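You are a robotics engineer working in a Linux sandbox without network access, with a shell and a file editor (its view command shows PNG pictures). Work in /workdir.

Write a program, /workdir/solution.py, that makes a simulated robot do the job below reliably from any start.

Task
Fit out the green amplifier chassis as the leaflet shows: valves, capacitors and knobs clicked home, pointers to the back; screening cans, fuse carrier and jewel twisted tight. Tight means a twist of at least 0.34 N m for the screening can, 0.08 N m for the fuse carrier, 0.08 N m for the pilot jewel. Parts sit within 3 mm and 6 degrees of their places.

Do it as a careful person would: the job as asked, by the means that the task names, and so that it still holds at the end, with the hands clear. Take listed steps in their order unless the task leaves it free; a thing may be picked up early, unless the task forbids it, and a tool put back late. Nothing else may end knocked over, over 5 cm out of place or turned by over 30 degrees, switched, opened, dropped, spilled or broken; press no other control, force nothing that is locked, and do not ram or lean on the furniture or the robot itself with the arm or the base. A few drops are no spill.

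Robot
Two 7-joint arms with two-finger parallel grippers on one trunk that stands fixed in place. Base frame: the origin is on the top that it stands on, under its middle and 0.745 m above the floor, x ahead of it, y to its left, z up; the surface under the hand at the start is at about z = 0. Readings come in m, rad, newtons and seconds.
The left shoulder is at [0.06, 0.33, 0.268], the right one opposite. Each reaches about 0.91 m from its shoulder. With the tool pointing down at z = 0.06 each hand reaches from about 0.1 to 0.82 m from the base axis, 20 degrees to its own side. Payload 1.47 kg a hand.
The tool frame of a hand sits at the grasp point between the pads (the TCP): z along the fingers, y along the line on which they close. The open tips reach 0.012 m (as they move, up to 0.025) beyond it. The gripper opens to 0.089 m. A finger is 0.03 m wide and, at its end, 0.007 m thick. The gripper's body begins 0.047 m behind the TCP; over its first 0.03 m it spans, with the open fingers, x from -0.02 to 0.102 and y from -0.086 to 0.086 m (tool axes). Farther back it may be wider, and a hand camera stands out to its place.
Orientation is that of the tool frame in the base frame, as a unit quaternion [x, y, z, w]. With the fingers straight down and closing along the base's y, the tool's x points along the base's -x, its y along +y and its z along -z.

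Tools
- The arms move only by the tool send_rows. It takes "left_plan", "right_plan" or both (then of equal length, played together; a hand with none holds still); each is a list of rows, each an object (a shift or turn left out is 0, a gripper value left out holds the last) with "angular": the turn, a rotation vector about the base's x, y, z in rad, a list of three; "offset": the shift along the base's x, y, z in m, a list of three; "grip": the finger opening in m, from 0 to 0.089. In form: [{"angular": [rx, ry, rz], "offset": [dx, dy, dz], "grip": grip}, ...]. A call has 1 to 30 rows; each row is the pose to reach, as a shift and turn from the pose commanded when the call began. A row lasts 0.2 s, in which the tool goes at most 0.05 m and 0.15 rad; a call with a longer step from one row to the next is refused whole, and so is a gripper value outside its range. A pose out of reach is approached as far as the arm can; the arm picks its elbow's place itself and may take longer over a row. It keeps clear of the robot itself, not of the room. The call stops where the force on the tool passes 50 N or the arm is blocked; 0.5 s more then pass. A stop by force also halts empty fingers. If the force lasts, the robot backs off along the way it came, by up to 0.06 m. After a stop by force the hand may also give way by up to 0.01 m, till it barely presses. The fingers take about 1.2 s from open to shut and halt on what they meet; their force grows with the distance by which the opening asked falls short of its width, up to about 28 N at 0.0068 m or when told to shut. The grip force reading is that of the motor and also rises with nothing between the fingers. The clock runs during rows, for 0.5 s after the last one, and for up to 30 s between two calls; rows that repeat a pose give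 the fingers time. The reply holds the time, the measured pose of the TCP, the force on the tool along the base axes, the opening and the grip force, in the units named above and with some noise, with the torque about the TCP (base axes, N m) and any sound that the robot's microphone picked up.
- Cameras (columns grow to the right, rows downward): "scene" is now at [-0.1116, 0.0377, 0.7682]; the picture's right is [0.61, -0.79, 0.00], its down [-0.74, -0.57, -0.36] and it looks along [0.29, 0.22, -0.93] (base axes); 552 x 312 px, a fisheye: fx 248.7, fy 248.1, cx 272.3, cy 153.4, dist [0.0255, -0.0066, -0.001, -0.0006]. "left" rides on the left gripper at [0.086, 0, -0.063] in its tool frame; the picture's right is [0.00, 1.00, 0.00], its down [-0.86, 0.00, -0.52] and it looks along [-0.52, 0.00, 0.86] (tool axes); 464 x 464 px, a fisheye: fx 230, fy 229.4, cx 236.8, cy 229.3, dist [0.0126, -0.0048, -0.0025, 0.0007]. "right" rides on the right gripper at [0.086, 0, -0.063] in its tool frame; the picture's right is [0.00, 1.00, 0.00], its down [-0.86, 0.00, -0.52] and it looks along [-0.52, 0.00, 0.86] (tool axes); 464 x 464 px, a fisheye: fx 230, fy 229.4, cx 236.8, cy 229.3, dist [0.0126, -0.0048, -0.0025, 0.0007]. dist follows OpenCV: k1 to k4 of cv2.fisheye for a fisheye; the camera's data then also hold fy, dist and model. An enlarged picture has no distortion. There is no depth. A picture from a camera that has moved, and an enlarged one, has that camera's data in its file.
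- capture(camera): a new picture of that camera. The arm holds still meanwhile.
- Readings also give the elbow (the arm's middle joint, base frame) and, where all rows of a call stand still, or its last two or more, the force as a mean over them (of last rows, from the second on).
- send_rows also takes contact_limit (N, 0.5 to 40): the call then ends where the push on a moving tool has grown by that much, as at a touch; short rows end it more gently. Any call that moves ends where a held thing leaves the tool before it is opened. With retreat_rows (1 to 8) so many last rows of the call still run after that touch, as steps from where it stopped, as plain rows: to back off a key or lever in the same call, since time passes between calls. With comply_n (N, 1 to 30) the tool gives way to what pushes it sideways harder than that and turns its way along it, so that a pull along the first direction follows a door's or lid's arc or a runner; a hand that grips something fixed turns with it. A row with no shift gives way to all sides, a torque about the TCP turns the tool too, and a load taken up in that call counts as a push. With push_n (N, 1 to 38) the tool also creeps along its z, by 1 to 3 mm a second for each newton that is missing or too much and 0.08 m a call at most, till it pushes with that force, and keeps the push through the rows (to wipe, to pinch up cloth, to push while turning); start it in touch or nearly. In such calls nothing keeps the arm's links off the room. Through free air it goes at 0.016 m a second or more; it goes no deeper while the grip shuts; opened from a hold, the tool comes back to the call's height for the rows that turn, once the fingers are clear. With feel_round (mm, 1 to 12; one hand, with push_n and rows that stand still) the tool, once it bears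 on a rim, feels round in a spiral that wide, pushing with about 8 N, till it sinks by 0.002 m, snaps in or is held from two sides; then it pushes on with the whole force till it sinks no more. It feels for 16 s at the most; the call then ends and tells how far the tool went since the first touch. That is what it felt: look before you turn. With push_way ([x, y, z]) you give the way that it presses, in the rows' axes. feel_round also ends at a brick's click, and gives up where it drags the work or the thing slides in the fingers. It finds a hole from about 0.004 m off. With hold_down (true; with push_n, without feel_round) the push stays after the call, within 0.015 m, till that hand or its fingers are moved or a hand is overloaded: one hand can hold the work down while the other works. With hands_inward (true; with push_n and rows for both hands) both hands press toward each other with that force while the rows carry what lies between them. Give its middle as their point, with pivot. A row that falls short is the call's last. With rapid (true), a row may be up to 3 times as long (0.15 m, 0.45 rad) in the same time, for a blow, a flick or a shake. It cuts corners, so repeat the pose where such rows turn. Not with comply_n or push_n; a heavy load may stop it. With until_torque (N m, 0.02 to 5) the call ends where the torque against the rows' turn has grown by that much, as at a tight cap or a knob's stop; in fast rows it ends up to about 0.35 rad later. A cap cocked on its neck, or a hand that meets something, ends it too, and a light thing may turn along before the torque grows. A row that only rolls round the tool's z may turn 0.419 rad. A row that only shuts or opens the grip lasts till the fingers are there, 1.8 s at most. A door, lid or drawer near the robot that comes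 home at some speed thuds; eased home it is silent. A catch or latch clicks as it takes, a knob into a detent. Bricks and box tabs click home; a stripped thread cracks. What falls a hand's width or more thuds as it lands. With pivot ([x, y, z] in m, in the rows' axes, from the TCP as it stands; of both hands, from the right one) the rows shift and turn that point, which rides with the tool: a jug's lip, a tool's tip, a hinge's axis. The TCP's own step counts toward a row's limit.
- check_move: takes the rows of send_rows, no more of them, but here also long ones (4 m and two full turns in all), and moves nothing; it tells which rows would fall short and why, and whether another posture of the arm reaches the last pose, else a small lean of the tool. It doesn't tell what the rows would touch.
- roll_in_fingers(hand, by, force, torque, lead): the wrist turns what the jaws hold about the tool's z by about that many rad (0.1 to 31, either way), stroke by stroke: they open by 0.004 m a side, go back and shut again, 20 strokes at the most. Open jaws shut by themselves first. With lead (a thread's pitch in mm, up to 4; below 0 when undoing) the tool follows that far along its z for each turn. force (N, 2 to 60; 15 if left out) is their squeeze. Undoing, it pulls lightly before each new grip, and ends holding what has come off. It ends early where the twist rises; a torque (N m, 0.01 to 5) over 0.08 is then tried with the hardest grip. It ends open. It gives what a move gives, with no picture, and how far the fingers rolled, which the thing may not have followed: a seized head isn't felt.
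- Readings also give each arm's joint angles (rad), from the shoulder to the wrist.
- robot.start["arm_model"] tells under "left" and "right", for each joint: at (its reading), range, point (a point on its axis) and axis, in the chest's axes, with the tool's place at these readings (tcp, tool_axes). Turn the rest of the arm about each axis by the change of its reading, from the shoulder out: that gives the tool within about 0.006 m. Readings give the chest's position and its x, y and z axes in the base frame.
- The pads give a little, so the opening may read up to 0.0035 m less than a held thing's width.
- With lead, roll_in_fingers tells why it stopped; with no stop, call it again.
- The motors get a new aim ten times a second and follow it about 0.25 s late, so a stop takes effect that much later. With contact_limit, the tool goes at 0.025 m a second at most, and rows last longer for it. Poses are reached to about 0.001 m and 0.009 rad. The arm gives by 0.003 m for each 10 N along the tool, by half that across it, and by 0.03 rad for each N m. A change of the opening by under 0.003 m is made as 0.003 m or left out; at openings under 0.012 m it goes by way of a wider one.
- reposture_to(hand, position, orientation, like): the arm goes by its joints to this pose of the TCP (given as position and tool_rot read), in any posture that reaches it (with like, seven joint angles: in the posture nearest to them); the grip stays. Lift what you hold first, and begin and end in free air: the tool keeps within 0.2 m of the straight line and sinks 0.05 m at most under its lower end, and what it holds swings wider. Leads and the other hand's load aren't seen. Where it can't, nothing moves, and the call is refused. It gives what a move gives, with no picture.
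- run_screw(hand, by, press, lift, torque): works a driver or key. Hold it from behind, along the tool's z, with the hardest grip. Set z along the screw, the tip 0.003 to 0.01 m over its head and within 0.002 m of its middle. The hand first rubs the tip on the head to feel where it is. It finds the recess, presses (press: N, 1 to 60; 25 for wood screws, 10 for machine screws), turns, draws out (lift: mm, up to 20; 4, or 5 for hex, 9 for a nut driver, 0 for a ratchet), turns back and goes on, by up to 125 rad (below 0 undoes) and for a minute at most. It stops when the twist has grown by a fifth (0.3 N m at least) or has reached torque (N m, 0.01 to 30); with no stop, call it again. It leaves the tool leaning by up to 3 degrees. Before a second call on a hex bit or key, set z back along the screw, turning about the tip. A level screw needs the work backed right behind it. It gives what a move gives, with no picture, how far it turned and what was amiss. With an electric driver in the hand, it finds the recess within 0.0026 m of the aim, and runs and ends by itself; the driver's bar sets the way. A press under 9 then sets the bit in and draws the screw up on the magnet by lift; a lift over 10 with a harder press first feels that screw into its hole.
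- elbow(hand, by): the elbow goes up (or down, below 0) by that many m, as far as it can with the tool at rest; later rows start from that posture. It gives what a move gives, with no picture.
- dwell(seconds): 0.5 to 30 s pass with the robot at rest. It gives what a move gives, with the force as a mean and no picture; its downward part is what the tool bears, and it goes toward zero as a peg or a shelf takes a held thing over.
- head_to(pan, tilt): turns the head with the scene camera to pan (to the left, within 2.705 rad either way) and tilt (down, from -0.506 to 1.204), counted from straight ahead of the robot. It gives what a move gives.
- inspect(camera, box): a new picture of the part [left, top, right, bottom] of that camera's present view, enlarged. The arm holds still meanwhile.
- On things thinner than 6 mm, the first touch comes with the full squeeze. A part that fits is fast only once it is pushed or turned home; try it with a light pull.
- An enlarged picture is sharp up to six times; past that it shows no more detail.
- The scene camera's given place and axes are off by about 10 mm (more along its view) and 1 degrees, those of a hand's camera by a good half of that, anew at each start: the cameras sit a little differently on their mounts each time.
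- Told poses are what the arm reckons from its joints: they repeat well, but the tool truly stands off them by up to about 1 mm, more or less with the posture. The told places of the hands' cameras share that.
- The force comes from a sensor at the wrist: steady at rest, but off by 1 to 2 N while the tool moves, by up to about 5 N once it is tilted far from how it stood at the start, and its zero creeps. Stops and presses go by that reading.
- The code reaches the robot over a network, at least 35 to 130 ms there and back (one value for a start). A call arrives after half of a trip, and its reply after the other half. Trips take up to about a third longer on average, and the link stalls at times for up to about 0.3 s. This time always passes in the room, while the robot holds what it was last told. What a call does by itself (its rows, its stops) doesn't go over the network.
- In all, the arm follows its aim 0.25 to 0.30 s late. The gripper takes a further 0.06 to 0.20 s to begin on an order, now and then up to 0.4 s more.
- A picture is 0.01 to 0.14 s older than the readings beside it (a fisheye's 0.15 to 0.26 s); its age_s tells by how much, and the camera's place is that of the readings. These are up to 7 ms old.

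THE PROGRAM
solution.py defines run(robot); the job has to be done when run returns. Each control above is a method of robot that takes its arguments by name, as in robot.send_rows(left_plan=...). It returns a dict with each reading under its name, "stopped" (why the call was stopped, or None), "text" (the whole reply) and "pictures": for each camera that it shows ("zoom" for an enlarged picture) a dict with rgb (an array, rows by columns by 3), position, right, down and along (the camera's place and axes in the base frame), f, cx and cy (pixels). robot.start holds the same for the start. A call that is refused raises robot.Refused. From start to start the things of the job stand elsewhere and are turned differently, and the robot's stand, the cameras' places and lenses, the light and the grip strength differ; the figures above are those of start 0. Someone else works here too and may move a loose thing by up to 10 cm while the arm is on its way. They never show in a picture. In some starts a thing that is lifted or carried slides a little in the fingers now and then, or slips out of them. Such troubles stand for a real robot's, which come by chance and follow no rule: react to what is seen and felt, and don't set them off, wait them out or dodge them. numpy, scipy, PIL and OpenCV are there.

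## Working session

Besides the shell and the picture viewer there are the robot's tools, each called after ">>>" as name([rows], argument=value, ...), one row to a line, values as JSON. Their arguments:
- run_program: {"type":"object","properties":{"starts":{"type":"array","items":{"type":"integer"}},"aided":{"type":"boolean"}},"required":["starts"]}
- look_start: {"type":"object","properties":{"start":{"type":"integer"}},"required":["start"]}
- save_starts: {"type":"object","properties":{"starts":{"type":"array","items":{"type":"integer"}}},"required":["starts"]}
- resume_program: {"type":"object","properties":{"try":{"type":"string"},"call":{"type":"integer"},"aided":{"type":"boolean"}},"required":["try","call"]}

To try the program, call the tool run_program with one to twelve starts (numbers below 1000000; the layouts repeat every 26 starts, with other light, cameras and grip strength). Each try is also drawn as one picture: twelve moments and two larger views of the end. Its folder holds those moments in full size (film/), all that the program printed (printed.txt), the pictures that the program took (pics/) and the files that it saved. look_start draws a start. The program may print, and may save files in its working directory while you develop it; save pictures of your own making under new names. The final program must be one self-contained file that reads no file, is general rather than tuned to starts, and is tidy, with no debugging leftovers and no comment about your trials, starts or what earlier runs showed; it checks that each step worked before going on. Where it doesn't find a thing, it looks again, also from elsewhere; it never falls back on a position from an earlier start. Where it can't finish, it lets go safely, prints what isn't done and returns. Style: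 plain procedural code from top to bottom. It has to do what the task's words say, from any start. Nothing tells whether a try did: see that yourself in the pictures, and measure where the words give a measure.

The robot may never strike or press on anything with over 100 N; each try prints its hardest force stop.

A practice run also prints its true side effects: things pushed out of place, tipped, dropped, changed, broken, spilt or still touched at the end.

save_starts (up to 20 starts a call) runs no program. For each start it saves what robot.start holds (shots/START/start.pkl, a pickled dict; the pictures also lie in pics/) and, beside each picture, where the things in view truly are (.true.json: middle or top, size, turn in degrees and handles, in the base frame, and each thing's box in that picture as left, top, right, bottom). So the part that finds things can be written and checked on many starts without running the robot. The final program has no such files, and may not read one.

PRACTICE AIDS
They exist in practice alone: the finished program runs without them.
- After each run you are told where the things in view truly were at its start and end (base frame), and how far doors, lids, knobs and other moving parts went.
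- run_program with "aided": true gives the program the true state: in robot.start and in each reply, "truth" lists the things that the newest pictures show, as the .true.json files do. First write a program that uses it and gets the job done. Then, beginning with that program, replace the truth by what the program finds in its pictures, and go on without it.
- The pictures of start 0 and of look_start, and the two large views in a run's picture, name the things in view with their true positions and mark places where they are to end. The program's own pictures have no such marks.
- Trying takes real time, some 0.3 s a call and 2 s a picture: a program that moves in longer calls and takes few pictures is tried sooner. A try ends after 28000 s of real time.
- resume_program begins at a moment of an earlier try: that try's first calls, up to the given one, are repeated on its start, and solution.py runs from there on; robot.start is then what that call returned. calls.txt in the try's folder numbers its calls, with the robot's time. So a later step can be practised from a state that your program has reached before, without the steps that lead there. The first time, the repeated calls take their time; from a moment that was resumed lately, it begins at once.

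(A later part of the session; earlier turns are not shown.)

```bash
cd /workdir/dev/src; cat a_base.py b_arm.py c_world.py
```

```text
"""Fit out the green amplifier chassis.

The program finds the chassis, calibrates the hand cameras on its sockets and surveys the bench.
Then it takes the parts in the leaflet's order: it looks at each from close by, stands it up if it
lies, brings it over its place and pushes or twists it home. All lengths are in metres unless a
table says mm. The bench frame has its origin on the table under the middle of the chassis, x along
the row of sockets towards the small ones and y to the back.
"""
import cv2
import numpy as np
from scipy.optimize import least_squares
from scipy.sparse.csgraph import dijkstra
from scipy.spatial.transform import Rotation

MM = 0.001
UP = np.array([0.0, 0.0, 1.0])
HANDS = ('left', 'right')
NOW = {}        # the robot and its latest readings
BENCH = {}      # the bench frame and the fixed solids round it
PARTS = []      # the parts as last seen, loose or fitted
HELD = {}       # hand -> the part in it, with its pose in the tool frame
MOUNTS = {}     # hand -> where its camera sits, and the correction to that
RANDOM = np.random.default_rng(1)


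# ---------------------------------------------------------------- geometry

def vec(*values):
    return np.array(values, float)


def unit(v):
    return v / np.maximum(np.linalg.norm(v, axis=-1, keepdims=True), 1e-12)


def turn(vector):
    return Rotation.from_rotvec(vector).as_matrix()


def turn_between(start, end):
    return Rotation.from_matrix(end @ start.T).as_rotvec()


def about_z(angle):
    c, s, o = np.cos(angle), np.sin(angle), np.zeros(np.shape(angle))
    return np.stack([c, -s, o, s, c, o, o, o, o + 1], -1).reshape(np.shape(angle) + (3, 3))


def about_y(angle):
    c, s, o = np.cos(angle), np.sin(angle), np.zeros(np.shape(angle))
    return np.stack([c, o, s, o, o + 1, o, -s, o, c], -1).reshape(np.shape(angle) + (3, 3))


def frame(z, x=(1.0, 0.02, 0.01)):
    """Axes with this z, and with their x as near to the given one as can be."""
    z = unit(np.asarray(z, float))
    x = unit(x - z * np.dot(z, x))
    return np.stack([x, np.cross(z, x), z], -1)


def on_bench(x, y, z):
    """The base-frame point for bench coordinates in mm."""
    return BENCH['origin'] + BENCH['axes'] @ vec(x, y, z) * MM


def in_bench(points):
    return (points - BENCH['origin']) @ BENCH['axes'] / MM


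# ---------------------------------------------------------------- the arms

UPPER_ARM, FOREARM, WRIST = vec(0.0525, 0, 0.293), vec(-0.0775, 0, 0.3425), vec(-0.076, 0, 0.2468)
SHOULDER = {'left': vec(0.06, 0.33, 0.268), 'right': vec(0.06, -0.33, 0.268)}
JOINT_SIGN = {'left': vec(-1, 1, -1, 1, -1, 1, -1), 'right': np.ones(7)}
JOINT_LOW = vec(-2.9, -1.9, -2.9, 0.05, -2.9, -1.5, -2.9)
JOINT_HIGH = vec(2.9, 1.9, 2.9, 3.05, 2.9, 2.4, 2.9)
JOINT_WEIGHT = vec(1, 1, 1, 1, 0.8, 0.8, 0.6)


def forward(hand, joints):
    """Tool position and axes, elbow, wrist and the forearm's direction for one or many postures."""
    q = np.moveaxis(joints * JOINT_SIGN[hand], -1, 0)
    upper = about_z(q[0]) @ about_y(q[1]) @ about_z(q[2])
    fore = upper @ about_y(q[3])
    last = fore @ about_z(q[4]) @ about_y(q[5])
    elbow = SHOULDER[hand] + upper @ UPPER_ARM
    wrist = elbow + fore @ FOREARM
    return wrist + last @ WRIST, last @ about_z(q[6] + np.pi), elbow, wrist, fore[..., 2]


def within_limits(joints):
    return ((joints > JOINT_LOW) & (joints < JOINT_HIGH)).all(-1)


def postures(hand, position, axes, count=90):
    """The postures that reach a tool pose, sampled over the last joint."""
    q7 = np.tile(np.linspace(-2.85, 2.85, count), 2)
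    last = axes @ about_z(-q7 - np.pi)
    span = position - last @ WRIST - SHOULDER[hand]
    a, b = np.linalg.norm(UPPER_ARM), np.linalg.norm(FOREARM)
    bend = ((span ** 2).sum(1) - a * a - b * b) / (2 * a * b)
    q4 = np.arccos(bend.clip(-1, 1)) + np.arctan2(*UPPER_ARM[::2]) - np.arctan2(*FOREARM[::2])
    local = about_y(-q4) @ UPPER_ARM + FOREARM
    u, v = (span * last[:, :, 0]).sum(1), (span * last[:, :, 2]).sum(1)
    share = local[:, 2] / np.hypot(u, v)
    good = (np.abs(bend) < 0.985) & (np.abs(share) < 1)
    angle = np.arctan2(u, v) + np.repeat([1, -1], count) * np.arccos(share.clip(-1, 1))
    z = np.sin(angle)[:, None] * last[:, :, 0] + np.cos(angle)[:, None] * last[:, :, 2]
    x = (span - local[:, 2:] * z) / local[:, :1]
    fore = np.stack([x, np.cross(z, x), z], -1)
    y = np.einsum('nji,nj->ni', fore, last[:, :, 1])
    q5, q6 = np.arctan2(-y[:, 0], y[:, 1]), (2 - angle) % (2 * np.pi) - 2
    upper = fore @ about_y(-q4)
    found = []
    for s in (1, -1):
        q1 = np.arctan2(s * upper[:, 1, 2], s * upper[:, 0, 2])
        q3 = np.arctan2(s * upper[:, 2, 1], -s * upper[:, 2, 0])
        q = np.c_[q1, s * np.arccos(upper[:, 2, 2].clip(-1, 1)), q3, q4, q5, q6, q7] * JOINT_SIGN[hand]
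        found.append(q[good & within_limits(q)])
    return np.vstack(found)


def awkwardness(hand, joints):
    """Low for a posture with the elbow up and the joints well inside their ranges."""
    room = np.minimum(joints - JOINT_LOW, JOINT_HIGH - joints)
    return (4 * (0.57 - forward(hand, joints)[2][..., 2]) + 0.15 * joints[..., 2] ** 2
            + 0.12 * joints[..., 4] ** 2 + 0.05 * joints[..., 0] ** 2 + 2 * (0.2 - room).clip(0).sum(-1))


def follow(hand, joints, position, axes):
    """The posture in which the arm arrives when rows lead it to a pose nearby, or None."""
    for _ in range(25):
        p, r = forward(hand, joints + np.vstack([np.zeros(7), 1e-5 * np.eye(7)]))[:2]
        error = np.r_[position - p[0], 0.3 * turn_between(r[0], axes)]
        if np.linalg.norm(error) < 3e-4:
            return joints if within_limits(joints) else None
        spin = (r[1:] @ r[0].T)[:, [2, 0, 1], [1, 2, 0]]
        slope = np.c_[p[1:] - p[0], 0.3 * spin].T / 1e-5
        step = slope.T @ np.linalg.solve(slope @ slope.T + 1e-4 * np.eye(6), error)
        joints = joints + step * min(1.0, 0.25 / np.abs(step).max())
    return None


def fingertip(gap):
    """How far the fingertips reach beyond the TCP at this opening."""
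    return np.sqrt(0.055 ** 2 - (gap / 2 - 0.0089) ** 2) - 0.030


def hand_balls(gap):
    """The gripper as balls (x, y, z, radius) in the tool frame."""
    tip, half = fingertip(gap) / MM, gap / 2 / MM
    balls = [(0, 0, -130, 39), (0, 0, -165, 42), (-44, 0, -100, 24), (88, 0, -83, 27), (55, 0, -112, 14)]
    for s in (1, -1):
        balls += [(x, s * (half + y), tip, 0) for x in (-15, -5, 5, 15) for y in (0, 6)]
        balls += [(x, s * (half + 3.5), tip - z, 3.5) for x in (-11.5, 11.5) for z in (7, 16, 26, 38)]
        balls += [(x, s * (half + 5.5), tip - z, 5.5) for x in (-4, 4) for z in (14, 25)]
        balls += [(0, s * (half + 10), -20, 11), (0, s * (half + 20), -38, 14), (0, s * (half + 30), -57, 16),
                  (0, s * 32, -70, 24), (0, s * 11, -70, 24), (0, s * 24, -100, 31), (0, s * 40, -165, 18)]
    return np.array(balls) * MM


def arm_balls(hand, joints):
    """The arm from the flange back to the elbow, as centres (..., n, 3) and radii."""
    position, axes, elbow, wrist, along = forward(hand, joints)
    centres = [position - back * axes[..., 2] for back in (0.205, 0.25)]
    centres += [wrist - back * along for back in (0, 0.07, 0.14, 0.21, 0.28)]
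    centres += [elbow, elbow + 0.35 * (SHOULDER[hand] - elbow)]
    return np.stack(centres, -2), vec(50, 55, 70, 62, 56, 58, 66, 82, 68) * MM


# ---------------------------------------------------------------- the room

BOARD_TOP = 12
BOXES = {                                   # bench mm: x, y and z from and to
    'board': (-401, 400, -160, 120, 0, BOARD_TOP),
    'label': (-381, -271, -158, -137, 0, BOARD_TOP + 0.1),
    'chassis': (-160, 160, -85, 85, 0, 62),
    'transformer': (-151, -80, 28, 83, 0, 124),
    'choke': (76, 138, 32, 79, 0, 112),
    'rack': (-322, -200, -105, 92, 0, 27),
    'block': (324, 365, -95, -53, 0, 32),
    'cloth': (-700, -446, -380, -64, 0, 60),
    'back wall': (-900, 1300, 378, 600, 0, 1500),
    'side wall': (-900, -715, -600, 600, 0, 1500),
    'cabinet': (790, 1300, -100, 600, 0, 300),
}
PLACES = {                                  # bench mm: x, y, and the radius and top of the fitting there
    'knob': [(x, -62, 5, 77) for x in (128, 80, 32, -16)],
    'jewel': [(-73, -62, 10, 82)],
    'fuse': [(-129, -62, 9.5, 82)],
    'capacitor': [(-36, 52, 21.5, 80), (19, 52, 21.5, 80)],
    'small valve': [(x, -8, 11.5, 77) for x in (39, 85, 131)],
    'can': [(x, -8, 11.5, 77) for x in (39, 85, 131)],
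    'black valve': [(-16, -8, 16.5, 77), (-71, -8, 16.5, 77)],
    'brown valve': [(-126, -8, 16.5, 77)],
}


def box(x0, x1, y0, y1, z0, z1):
    middle = on_bench((x0 + x1) / 2, (y0 + y1) / 2, (z0 + z1) / 2)
    return middle, BENCH['axes'], vec(x1 - x0, y1 - y0, z1 - z0) * MM / 2


def rod(start, end, radius):
    return (start + end) / 2, frame(end - start), vec(radius, np.linalg.norm(end - start) / 2)


def leaflet(x, y, yaw, doubt):
    """The leaning leaflet, shifted and turned from its usual stand, and widened by the doubt in that."""
    axes = about_z(BENCH['yaw'] + yaw) @ turn([-0.51, 0, 0])
    return on_bench(x, 183 + y, 0) + axes @ vec(0, 0, 150) * MM, axes, vec(210 + doubt, 2, 165) * MM


def set_bench(origin, yaw):
    """Lay the fixed solids out round the chassis. A solid is its middle, its axes and its half sizes."""
    BENCH.update(origin=origin, yaw=yaw, axes=about_z(yaw))
    solids = {name: box(*limits) for name, limits in BOXES.items()}
    for x, y, radius, top in {place for places in PLACES.values() for place in places}:
        solids[x, y] = rod(on_bench(x, y, 60), on_bench(x, y, top), radius * MM)
    solids['leaflet'] = leaflet(0, -30, 0, 100)
    solids['poster'] = box(-260, 260, 325, 400, 0, 370)
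    solids['pole foot'] = rod(vec(0, 0, 0), vec(0, 0, 0.04), 0.053)
    solids['pole neck'] = rod(vec(0, 0, 0), vec(0, 0, 0.12), 0.042)
    solids['bracket'] = (vec(-0.022, 0.003, 0.115), np.eye(3), vec(0.112, 0.033, 0.018))
    solids['pole'] = rod(vec(0.01, 0.005, 0.1), vec(-0.03, 0.005, 0.7), 0.028)
    solids['head'] = rod(vec(-0.06, 0, 0.66), vec(-0.06, 0, 0.9), 0.12)
    for hand, top in SHOULDER.items():
        solids[hand, 'foot'] = rod(top * (1, 1, 0), top * (1, 1, 0.06), 0.064)
        solids[hand, 'column'] = rod(top * (1, 1, 0), top, 0.056)
        solids[hand, 'shoulder'] = rod(top - 0.075 * UP, top + 0.07 * UP, 0.095)
    BENCH['solids'] = solids


def distance(points, solid):
    middle, axes, half = solid
    x, y, z = np.abs(axes.T @ (points - middle).T)
    x, y = (x - half[0], y - half[1]) if len(half) == 3 else (np.hypot(x, y) - half[0], -1.0)
    z = z - half[-1]
    outside = np.sqrt(np.maximum(x, 0) ** 2 + np.maximum(y, 0) ** 2 + np.maximum(z, 0) ** 2)
    return outside + np.minimum(np.maximum(np.maximum(x, y), z), 0)


def clearance(centres, radii, solids, far=0.04):
    """The room between sets of balls (..., n, 3) and the table or the solids, up to far."""
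    flat = centres.reshape(-1, 3)
    radius = np.broadcast_to(radii, centres.shape[:-1]).ravel()
    room = np.minimum(flat[:, 2] - radius, far)
    low, high = (np.ascontiguousarray(flat.T) + side * (radius + far) for side in (-1, 1))
    middles, axes, halves = (np.array(values) for values in zip(*[(m, a, (h[0], h[-2], h[-1])) for m, a, h in solids]))
    extents = (np.abs(axes) * halves[:, None]).sum(-1)
    starts, ends = middles - extents, middles + extents
    for k in np.flatnonzero(((low.min(1) < ends) & (high.max(1) > starts)).all(1)):
        near = np.flatnonzero(((low < ends[k, :, None]) & (high > starts[k, :, None])).all(0))
        if len(near):
            room[near] = np.minimum(room[near], distance(flat[near], solids[k]) - radius[near])
    return room.reshape(centres.shape[:-1]).min(-1)


def obstacles(hand, but=()):
    """All that this hand must keep clear of, the other arm included."""
    other = HANDS[hand == 'left']
    position, axes, elbow, wrist, _ = forward(other, joints_of(other))
    solids = [solid for name, solid in BENCH['solids'].items() if not any(name is b or name == b for b in but)]
    solids += [rod(position + 0.03 * axes[:, 2], position - 0.3 * axes[:, 2], 0.11),
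               rod(wrist, elbow, 0.11), rod(elbow, SHOULDER[other], 0.085)]
    return solids + [solid for part in PARTS if not any(part is b for b in but) for solid in part_solids(part)]


def arm_room(hand, joints, balls, solids):
    """The clearance of the arm and of the balls at its tool, for postures (n, 7)."""
    position, axes, elbow = forward(hand, joints)[:3]
    at_tool = position[:, None] + balls[:, :3] @ axes.transpose(0, 2, 1)
    on_arm, radii = arm_balls(hand, joints)
    outer = np.concatenate([at_tool, on_arm[:, :3]], 1) - SHOULDER[hand]
    upper = (elbow - SHOULDER[hand])[:, None]
    share = ((outer * upper).sum(-1) / (upper ** 2).sum(-1)).clip(0, 1)
    own = np.linalg.norm(outer - share[..., None] * upper, axis=-1) - np.r_[balls[:, 3], radii[:3]] - 0.065
    room = clearance(np.concatenate([at_tool, on_arm], 1), np.r_[balls[:, 3], radii], solids)
    return np.minimum(room, own.min(-1))
```

```bash
cd /workdir/dev/src; cat d_motion.py e_camera.py
```

```text
# ---------------------------------------------------------------- motion

PARKED = {'left': vec(-1.5, -0.2, 0, 1.9, 0, 1.4, 1.5), 'right': vec(0.25, -0.8, 0, 2.12, 0, 1.82, -1.9)}


def call(name, **arguments):
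    reply = getattr(NOW['robot'], name)(**arguments)
    NOW.update(reply)
    return reply


def joints_of(hand):
    return np.array(NOW[hand + '_joint angles'], float)


def pose_of(hand):
    return np.array(NOW[hand + '_position'], float), Rotation.from_quat(NOW[hand + '_tool_rot']).as_matrix()


def gap_of(hand):
    return NOW[hand + '_finger_gap']


def send(hand, rows, **options):
    return call('send_rows', **{hand + '_plan': rows}, **options)


def set_grip(hand, gap):
    return send(hand, [{'grip': float(gap)}])


def slide(hand, position, axes=None, step=0.035, **options):
    """Move the tool along a straight line. True unless the robot stopped on the way."""
    while True:
        here, now = pose_of(hand)
        shift, spin = position - here, np.zeros(3) if axes is None else turn_between(now, axes)
        count = max(1, int(np.ceil(max(np.linalg.norm(shift) / step, np.linalg.norm(spin) / 0.13))))
        rows = [{'offset': (shift * k / count).tolist(), 'angular': (spin * k / count).tolist()}
                for k in range(1, min(count, 30) + 1)]
        if send(hand, rows, **options)['stopped']:
            return False
        if count <= 30:
            return True


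def tool_balls(hand):
    """The gripper as it is now, with the part that it holds."""
    balls = hand_balls(gap_of(hand))
    return np.vstack([balls, part_balls(HELD[hand])]) if hand in HELD else balls


def swing_is_clear(hand, start, end, balls, solids, margins):
    """Whether the straight way in joint space is clear, and stays near the tool's straight line."""
    share = np.linspace(0, 1, int(np.abs(end - start).max() / 0.035) + 3)[:, None]
    joints = start + share * (end - start)
    way = forward(hand, joints)[0]
    if np.linalg.norm(way - way[0] - share * (way[-1] - way[0]), axis=1).max() > 0.15:
        return False
    if way[:, 2].min() < min(way[0, 2], way[-1, 2]) - 0.035:
        return False
    gone = [np.linalg.norm(way - way[k], axis=1) + 0.1 * np.abs(joints - joints[k]).max(1) for k in (0, -1)]
    needed = np.minimum(0.02, np.minimum(margins[0] + 0.1 * gone[0], margins[1] + 0.1 * gone[1]) - 0.003)
    return bool((arm_room(hand, joints, balls, solids) > needed).all())


def find_way(hand, start, goal, balls, solids):
    """Postures to pass through on the way to the goal, the goal being the last; None if there is no way."""
    nodes = [start, goal]
    for joints in (start, goal):
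        position, axes = forward(hand, joints)[:2]
        inward = unit(SHOULDER[hand] - position) * (1, 1, 0)
        for shift in (0.07 * UP, 0.16 * UP, 0.1 * UP + 0.08 * inward, 0.1 * UP - 0.1 * inward, -0.1 * axes[:, 2]):
            nodes.append(follow(hand, joints, position + shift, axes))
    for share in (0, 0.25, 0.5, 0.75, 1):
        q = start + share * (goal - start)
        nodes += [vec(q[0] + q[2], lean, 0, bend, 0, np.pi - lean - bend, q[6])
                  for lean, bend in ((-0.1, 2.0), (-0.4, 2.1), (0.2, 1.6))]
        nodes += list(q + (0, -0.2, 0, -0.2, 0, 0, 0) + 0.4 * RANDOM.standard_normal((6, 7)))
    nodes = np.array(nodes[:2] + [q for q in nodes[2:] if q is not None and within_limits(q)])
    room = arm_room(hand, nodes, balls, solids)
    keep = np.r_[True, True, room[2:] > 0.012]
    nodes, room = nodes[keep], room[keep]
    change = np.abs(nodes[:, None] - nodes) * JOINT_WEIGHT
    cost, checked = change.max(-1) + 0.15 * change.sum(-1) + 0.6, set()
    for _ in range(400):
        total, before = dijkstra(cost, indices=1, return_predecessors=True)
        if not np.isfinite(total[0]):
            break
        way = [0]
        while way[-1] != 1:
            way.append(before[way[-1]])
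        for a, b in zip(way, way[1:]):
            if (a, b) not in checked and not swing_is_clear(hand, nodes[a], nodes[b], balls, solids, room[[a, b]]):
                cost[a, b] = cost[b, a] = 0
                break
            checked.add((a, b))
        else:
            return nodes[way[1:]]
    return None


def swing(hand, joints, pose=None):
    position, axes = pose or forward(hand, joints)[:2]
    try:
        reply = call('reposture_to', hand=hand, position=position.tolist(), like=joints.tolist(),
                     orientation=Rotation.from_matrix(axes).as_quat().tolist())
    except NOW['robot'].Refused:
        return False
    return not reply['stopped']


def travel(hand, goal, pose=None):
    """Take the arm through free air to a posture, and to the exact tool pose if one is given."""
    for _ in range(3):
        was_holding = hand in HELD and gap_of(hand) > 0.005
        way = find_way(hand, joints_of(hand), goal, tool_balls(hand), obstacles(hand))
        if way is not None and all(swing(hand, q) for q in way[:-1]) and swing(hand, goal, pose):
            return True
        if was_holding and not holding(hand):
            break
    return False


def take_turn(hand):
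    """Park the other arm, so that this one has the bench to itself."""
    other = HANDS[hand == 'left']
    if np.linalg.norm(pose_of(other)[0] - forward(other, PARKED[other])[0]) > 0.02:
        travel(other, PARKED[other])


def best_posture(hand, position, axes, balls, solids, margin, near=None):
    """The easiest clear posture for a tool pose, with its cost; (None, inf) if there is none."""
    options = postures(hand, position, axes)
    if len(options):
        cost = awkwardness(hand, options)
        if near is not None:
            cost = cost + 0.3 * (np.abs(options - near) * JOINT_WEIGHT).max(1)
        order = np.argsort(cost)
        order = np.r_[order[:4], order[4:40:3]]
        room = arm_room(hand, options[order], balls, solids)
        cost = np.where(room > margin, cost[order] - 15 * room, np.inf)
        if cost.min() < 4:
            return options[order[cost.argmin()]], cost.min()
    return None, np.inf


# ---------------------------------------------------------------- cameras

def told_view(picture):
    view = dict(picture, eye=np.array(picture['position'], float))
    view['axes'] = np.stack([picture['right'], picture['down'], picture['along']], -1).astype(float)
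    return view


def corrected(view, correction):
    return dict(view, eye=view['eye'] + view['axes'] @ correction[:3], axes=view['axes'] @ turn(correction[3:6]))


def note_mounts(pictures):
    for hand in HANDS:
        view, (position, axes) = told_view(pictures[hand]), pose_of(hand)
        MOUNTS[hand] = dict(view, eye=axes.T @ (view['eye'] - position), axes=axes.T @ view['axes'])


def view_from(hand, position, axes):
    """The hand camera's view with the tool at this pose, without a picture."""
    mount = MOUNTS[hand]
    return dict(mount, eye=position + axes @ mount['eye'], axes=axes @ mount['axes'])


def project(view, points):
    local = (points - view['eye']) @ view['axes']
    if view.get('model') != 'fisheye':
        return local[..., :2] / local[..., 2:].clip(1e-3) * view['f'] + (view['cx'], view['cy'])
    angle = np.arctan2(np.linalg.norm(local[..., :2], axis=-1, keepdims=True), local[..., 2:])
    radius = angle * np.polyval([*view['dist'][::-1], 1], angle ** 2)
    return unit(local[..., :2]) * radius * (view['f'], view['fy']) + (view['cx'], view['cy'])


def sample(image, pixels):
    """The image's values at pixel positions (rows, columns, 2); 0 outside it."""
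    pixels = pixels.astype(np.float32)
    return cv2.remap(image, pixels[..., 0], pixels[..., 1], cv2.INTER_LINEAR)


def grid(middle, axes, half, step):
    """Points (rows, columns, 3) on the plane through the middle along the first two axes."""
    count = np.round(np.broadcast_to(half, 2) / step).astype(int)
    x, y = np.meshgrid(np.arange(-count[0], count[0] + 1) * step, np.arange(-count[1], count[1] + 1) * step)
    return middle + x[..., None] * axes[:, 0] + y[..., None] * axes[:, 1]


def photograph(hand, box=None):
    """A picture of the hand's camera, placed by the tool's pose and the calibrated mount."""
    reply = call('inspect', camera=hand, box=box) if box else call('capture', camera=hand)
    view = view_from(hand, *pose_of(hand))
    return dict(reply['pictures']['zoom' if box else hand], eye=view['eye'], axes=view['axes'],
                gripper=gripper_solids(hand))


def zoom(hand, point, half):
    """An enlarged picture of what lies within about half of the point, or None if that is out of view."""
    view = view_from(hand, *pose_of(hand))
    u, v = project(view, point)
    size = np.clip(view['f'] * half / np.linalg.norm(point - view['eye']), 20, 150)
    height, width = view['rgb'].shape[:2]
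    if not (10 < u < width - 10 and 10 < v < height - 10):
        return None
    u, v = np.clip(u, size, width - size), np.clip(v, size, height - size)
    return photograph(hand, [int(u - size), int(v - size), int(u + size), int(v + size)])


def go_and_settle(hand, joints, pose=None):
    if not travel(hand, joints, pose):
        return False
    call('dwell', seconds=0.5)
    return True


def in_sight(eyes, point, solids):
    """Whether no solid stands between each eye and the point."""
    share = np.linspace(0, 1, 40)[:, None]
    first = point + 0.025 * unit(eyes - point)
    return clearance(first[:, None] + share * (eyes - first)[:, None], 0.004 + 0.008 * (1 - share[:, 0]), solids) > 0


def look_at(hand, point, reach, side=UP, but=()):
    """Bring the camera to about this far from the point, and as near to this side of it as it can get."""
    sides = [UP] + [vec(np.sin(off) * np.cos(a), np.sin(off) * np.sin(a), np.cos(off))
                    for off in np.radians([16, 32, 46, 58]) for a in np.arange(16) * np.pi / 8]
    eyes = np.array([point + reach * more * s for s in sides for more in (1, 1.3, 1.7)])
    eyes = eyes[in_sight(eyes, point, obstacles(hand, but))]
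    mount, (here, now), options = MOUNTS[hand], pose_of(hand), []
    for eye in eyes:
        cost = 3 * np.arccos(min(1, unit(eye - point) @ side)) + 1.5 * np.log(np.linalg.norm(eye - point) / reach)
        for axes in frame(point - eye) @ about_z(np.arange(12) * np.pi / 6) @ about_y(0.12):
            position = eye - axes @ mount['eye']
            if np.linalg.norm(position - 0.25 * axes[:, 2] - SHOULDER[hand]) < 0.7:
                options.append((cost + 0.3 * np.arccos(min(1, (np.sum(axes * now) - 1) / 2 + 1e-9)), position, axes))
    options.sort(key=lambda option: option[0])
    balls, solids, found = tool_balls(hand), obstacles(hand), []
    for cost, position, axes in options:
        if len(found) >= 12 or (found and cost > min(f[0] for f in found)):
            break
        if clearance(position + balls[:, :3] @ axes.T, balls[:, 3], solids) > 0.025:
            joints, ease = best_posture(hand, position, axes, balls, solids, 0.015, joints_of(hand))
            if joints is not None:
                found.append((cost + ease, joints))
    return any(go_and_settle(hand, joints) for _, joints in sorted(found, key=lambda f: f[0])[:3])
```

```bash
cd /workdir/dev/src; cat f_bench.py g_parts.py
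```

```text
# ---------------------------------------------------------------- the chassis and the calibration

SOCKETS = [place for kind in ('brown valve', 'black valve', 'small valve') for place in PLACES[kind]]


def match_chassis(view, middle, half, step, yaws):
    """Origin and yaw of the chassis, roughly, from its green top and its light sockets; or None."""
    points = grid(vec(*middle[:2], 0.066), np.eye(3), half, step)
    red, green, blue = np.log(sample(view['rgb'], project(view, points)) + np.float32(8)).transpose(2, 0, 1)
    greenness = green - (red + blue) / 2
    image = np.dstack([((greenness - np.median(greenness)) / 0.14).clip(-0.2, 1), green])
    best = (0.55, None)
    for yaw in yaws:
        x, y, _ = (grid(np.zeros(3), np.eye(3), 0.212, step) @ about_z(yaw) / MM).transpose(2, 0, 1)
        top, rim = (np.abs(x) < 160) & (np.abs(y) < 85), (np.abs(x) < 182) & (np.abs(y) < 107)
        light, dark = [np.any([np.hypot(x - s[0], y - s[1]) < 14 for s in group], 0)
                       for group in (SOCKETS[3:], SOCKETS[:3])]
        painted = top & ~light & ~dark & ~((np.abs(x) > 78) & (y > 28))
        pattern = np.dstack([painted / painted.sum() - (rim & ~top) / (rim & ~top).sum(),
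                             0.2 * (light / light.sum() - dark / dark.sum())])
        _, score, _, (u, v) = cv2.minMaxLoc(cv2.matchTemplate(image, pattern.astype(np.float32), cv2.TM_CCORR))
        if score > best[0]:
            best = (score, (points[v + len(x) // 2, u + len(x) // 2] * (1, 1, 0), yaw))
    return best[1]


def find_chassis():
    for pan, tilt in ((0.5, 1.0), (0.0, 0.9), (1.0, 0.9), (-0.5, 0.9), (0.5, 0.7)):
        call('head_to', pan=pan, tilt=tilt)
        view = told_view(call('capture', camera='scene')['pictures']['scene'])
        found = match_chassis(view, vec(0.45, 0.1), (0.55, 0.7), 0.004, np.radians(np.arange(-180, 180, 3)))
        if found:
            set_bench(*found)
            return True
    return False


def find_socket(view, place, reach):
    """Where the ring of contacts of this socket shows in the plane of its top, or None."""
    step, octal = 0.0002, place[2] > 14
    if octal:
        dots = [(8.7 * np.cos(a), 8.7 * np.sin(a), 1.6) for a in np.arange(8) * np.pi / 4]
    else:
        dots = [(6.1 * np.cos(a), 6.1 * np.sin(a), 1.05) for a in np.arange(9) * np.pi / 5] + [(0, 0, 2.8)]
    half = 0.0124 if octal else 0.009
    flat = grid(np.zeros(3), np.eye(3), half, step) / MM
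    pattern = sum(((r - np.hypot(flat[..., 0] - x, flat[..., 1] - y)) / 0.4 + 0.5).clip(0, 1) for x, y, r in dots)
    middle = on_bench(place[0], place[1], place[3])
    patch = sample(view['rgb'][..., 1], project(view, grid(middle, BENCH['axes'], half + reach, step)))
    match = cv2.matchTemplate(patch.astype(np.float32), (pattern if octal else -pattern).astype(np.float32),
                              cv2.TM_CCOEFF_NORMED)
    _, best, _, (u, v) = cv2.minMaxLoc(match)
    if best < 0.6 or min(u, v) == 0 or max(u, v) == len(match) - 1:
        return None
    return middle + BENCH['axes'] @ vec(u - len(match) // 2, v - len(match) // 2, 0) * step


def adjust(hand, sightings, slack):
    """Fit the camera's mount and the chassis to the sightings. Returns the changes and the scatter."""
    def misses(x):
        shift, turned, errors = BENCH['origin'] + x[6:9], about_z(BENCH['yaw'] + x[9]), []
        for view, direction, place in sightings:
            view = corrected(view, x)
            local = (shift + turned @ vec(place[0], place[1], place[3]) * MM - view['eye']) @ view['axes']
            errors.append(np.cross(local, direction) / 0.0003)
        return np.r_[np.ravel(errors), x / np.r_[np.repeat([0.006, 0.012], 3), slack]]
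    fit = least_squares(misses, np.zeros(10), loss='soft_l1', x_scale=0.01)
    return fit.x, 0.0003 * np.median(np.abs(fit.fun[:-10]))


def calibrate(hand):
    """Look at the sockets from several sides to correct the camera's mount; the first hand also
    settles the bench frame."""
    first, sightings, views = not BENCH.get('exact'), [], 0
    for yaw, lean, height, x, y in ((1.6, 0.1, 0.3, 0, -10), (1.6, 0, 0.15, 85, -40), (0.1, 0, 0.16, 100, -20),
                                    (-1.5, 0, 0.16, -40, 10), (-1.5, 0, 0.26, 60, 0), (-3.0, 0, 0.16, 40, -20),
                                    (0.1, 0, 0.16, -30, -20), (-3.0, 0.5, 0.22, -100, -20), (-1.5, 0, 0.16, 100, 10),
                                    (0.8, 0.5, 0.2, 130, 70), (-0.8, 0.5, 0.2, 150, -70), (0, 0.6, 0.2, 220, 0),
                                    (2.4, 0, 0.16, 70, -30), (-2.3, 0, 0.16, 70, 10)):
        axes = about_z(BENCH['yaw'] + yaw) @ about_y(np.pi - lean)
        position = on_bench(x, y, 76) + height * UP - axes @ MOUNTS[hand]['eye']
        joints, _ = best_posture(hand, position, axes, tool_balls(hand), obstacles(hand), 0.015, joints_of(hand))
        if joints is None or not go_and_settle(hand, joints):
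            continue
        if first and not sightings:
            yaws = BENCH['yaw'] + np.radians(np.arange(-6, 7))
            set_bench(*match_chassis(photograph(hand), BENCH['origin'], 0.27, 0.002, yaws)
                      or (BENCH['origin'], BENCH['yaw']))
        for group in (SOCKETS[:3], SOCKETS[3:]):
            view = zoom(hand, on_bench(np.mean([place[0] for place in group]), -8, 77), 0.075)
            for place in group if view else ():
                seen = find_socket(view, place, 0.02)
                if seen is not None:
                    sightings.append((view, unit((seen - view['eye']) @ view['axes']), place))
        views += 1
        if views >= (7 if first else 4) and len(sightings) >= 3.5 * views:
            break
    if len(sightings) < 8:
        return False
    change, scatter = adjust(hand, sightings, (0.05, 0.05, 0.0003, 0.1) if first else (2e-4, 2e-4, 2e-4, 5e-4))
    if scatter > 0.0007:
        return False
    MOUNTS[hand] = dict(corrected(MOUNTS[hand], change), exact=True)
    if first:
        set_bench(BENCH['origin'] + change[6:9], BENCH['yaw'] + change[9])
        BENCH['exact'] = True
    return True


def find_leaflet(views):
    """Place the leaflet by the step in brightness along its foot and its sides. False if it does not show."""
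    def contrast(stands, edge, inward):
        solids = [leaflet(*stand, 0) for stand in stands]
        middles, axes, steps = np.array([s[0] for s in solids]), np.array([s[1] for s in solids]), []
        for view in views:
            inner, outer = (sample(blur(view['rgb'][..., 0], 0.7), project(
                view, middles[:, None] + (edge + side * inward) @ axes.transpose(0, 2, 1) * MM)) for side in (4, -4))
            steps.append(np.log((inner + 8) / (outer + 8)).clip(-0.1, 0.4) * (outer > 35) * (inner > 35))
        scores = np.max(steps, 0).mean(1) + np.mean(steps, (0, 2))
        return stands[scores.argmax()], scores.max()

    foot = np.array([(x, 0, -150) for x in range(-120, 121, 6)])
    sides = np.array([(x, 0, z) for x in (-210, 210) for z in range(-145, 0, 6)])
    (_, y, yaw), found = contrast([(0, y, yaw) for y in range(-40, 41) for yaw in np.arange(-20, 21) * 0.008], foot, UP)
    stand, seen = contrast([(x, y + x * np.tan(yaw), yaw) for x in range(-130, 131)], sides, -sides * (1 / 210, 0, 0))
    if min(found, seen) > 0.25:
        middle, axes, half = BENCH['solids']['leaflet'] = leaflet(*stand, 3)
        level = frame(UP, axes[:, 0])
        BENCH['solids']['leaflet foot'] = (middle * (1, 1, 0) + 0.015 * level[:, 1], level, vec(half[0], 0.088, 0.003))
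    return min(found, seen) > 0.25


# ---------------------------------------------------------------- the parts

def turned(*profile):
    """The corners of a body of revolution, from (radius, height) pairs in mm."""
    ring = about_z(np.arange(24) * np.pi / 12)[:, :, 0]
    return np.vstack([radius * ring + height * UP for radius, height in profile]) * MM


def prism(low, high, *half_outline):
    return np.array([(x, side * y, z) for x, y in half_outline for side in (1, -1) for z in (low, high)]) * MM


def octal_valve(foot):
    return [('pins', turned((3.8, 0), (9.8, 2), (9.8, 12.5))), (foot, turned((16.2, 12.5), (16.2, 40))),
            ('glass', turned((15.1, 40), (15.1, 77), (13.5, 82.5), (9.5, 87.3), (3, 90)))]


# A part's own frame has its origin in the middle of its underside, z up, and x along a knob's pointer.
# Its shape is a stack of convex pieces, each of one material.
SHAPES = {
    'knob': [('cream', turned((11.4, 0), (11.4, 5.5))),
             ('cream', prism(5.5, 21, (-12, 6.4), (5.3, 6.4), (16.7, 0.8))),
             ('line', prism(21, 21.1, (0, 0.8), (15.5, 0.8)))],
    'jewel': [('mirror', turned((11.3, 0), (11.3, 14))), ('metal', turned((11.3, 14), (11.3, 14.1))),
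              ('red', turned((9.2, 14.1), (8, 18), (5, 21.3), (1, 22.7)))],
    'fuse': [('metal', turned((3, 0), (3, 10.7))), ('black', turned((3.7, 10.7), (3.7, 18))),
             ('black', turned((11.5, 18), (11.5, 30.3), (10, 31.3)))],
    'capacitor': [('blue', turned((16, 0), (17.3, 1.4), (17.3, 68.6), (16, 70))),
                  ('disc', turned((13.5, 70), (13.5, 70.1)))],
    'small valve': [('pins', turned((6.5, 0), (6.5, 6))),
                    ('glass', turned((9, 6), (10.4, 8), (10.4, 47), (9, 51.5), (6, 54.6), (2, 56)))],
    'can': [('hollow', turned((12, -0.2), (12, -0.1))), ('metal', turned((14.6, 0), (14.6, 69.3))),
            ('mirror', turned((14.6, 69.3), (14.6, 69.4))), ('hollow', turned((5, 69.4), (5, 69.5)))],
    'black valve': octal_valve('black'),
    'brown valve': octal_valve('brown'),
}
HULLS = {                                   # mm: radius and heights of the cylinders that hold a part
    'knob': [(11.5, 0, 5.5), (6, 5.5, 21)], 'jewel': [(11.4, 0, 15), (8, 15, 23)], 'fuse': [(3.7, 0, 18), (11.7, 18, 31.3)],
    'capacitor': [(17.5, 0, 70)], 'small valve': [(6.5, 0, 6), (10.5, 6, 56)], 'can': [(14.8, 0, 69.5)],
    'black valve': [(10, 0, 12.5), (16.2, 12.5, 90)], 'brown valve': [(10, 0, 12.5), (16.2, 12.5, 90)],
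}
RACK_HOLES = {'small valve': [(-223.5, y, 21) for y in (-75, -5, 65)],      # bench mm of the underside
              'black valve': [(-291.5, y, 15) for y in (-75, -5, 65)],
              'brown valve': [(-291.5, y, 15) for y in (-75, -5, 65)]}


def height_of(kind):
    return HULLS[kind][-1][2] * MM


def middle_of(part):
    return part['at'] + part['axes'][:, 2] * height_of(part['kind']) / 2


def placed(kind, middle, axes):
    return {'kind': kind, 'at': middle - axes[:, 2] * height_of(kind) / 2, 'axes': axes}


def corners_of(part):
    return part['at'] + np.vstack([corners for _, corners in SHAPES[part['kind']]]) @ part['axes'].T


def part_solids(part):
    at, axes = part['at'], part['axes']
    solids = [(at + axes[:, 2] * (low + high) / 2 * MM, axes, vec(radius, (high - low) / 2) * MM)
              for radius, low, high in HULLS[part['kind']]]
    if part['kind'] == 'knob':
        solids.append((at + axes @ vec(2.4, 0, 13.3) * MM, axes, vec(14.4, 6.4, 7.7) * MM))
    return solids


def part_balls(part):
    """The part as a set of small balls on its outside."""
    balls = []
    for radius, low, high in HULLS[part['kind']]:
        heights = np.linspace(low + 2, high - 2, int((high - low) / 14) + 2)
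        balls += [turned(*[(radius - 2, z) for z in heights])[::3]]
    if part['kind'] == 'knob':
        balls += [prism(8, 19, (-10, 4.4), (14.7, 0))]
    centres = part['at'] + np.vstack(balls) @ part['axes'].T
    return np.c_[centres, np.full(len(centres), 0.002)]


def floor_under(point):
    """The height of the table, the board, the rack or the chassis under this point."""
    x, y, _ = in_bench(point)
    tops = [z1 for x0, x1, y0, y1, _, z1 in (BOXES[name] for name in ('board', 'rack', 'chassis'))
            if x0 < x < x1 and y0 < y < y1]
    return max(tops, default=0) * MM


def rest_turns(kind, count):
    """The ways in which a loose part can lie or stand, in so many headings."""
    yaws = about_z(np.arange(count) * 2 * np.pi / count)
    if kind == 'knob':
        return [yaw @ turn([lean, 0, 0]) for lean in (0, 1.8, -1.8, np.pi) for yaw in yaws[::2]]
    return list(yaws @ about_y(np.pi / 2)) + ([] if 'valve' in kind else [np.eye(3), about_y(np.pi)])
```

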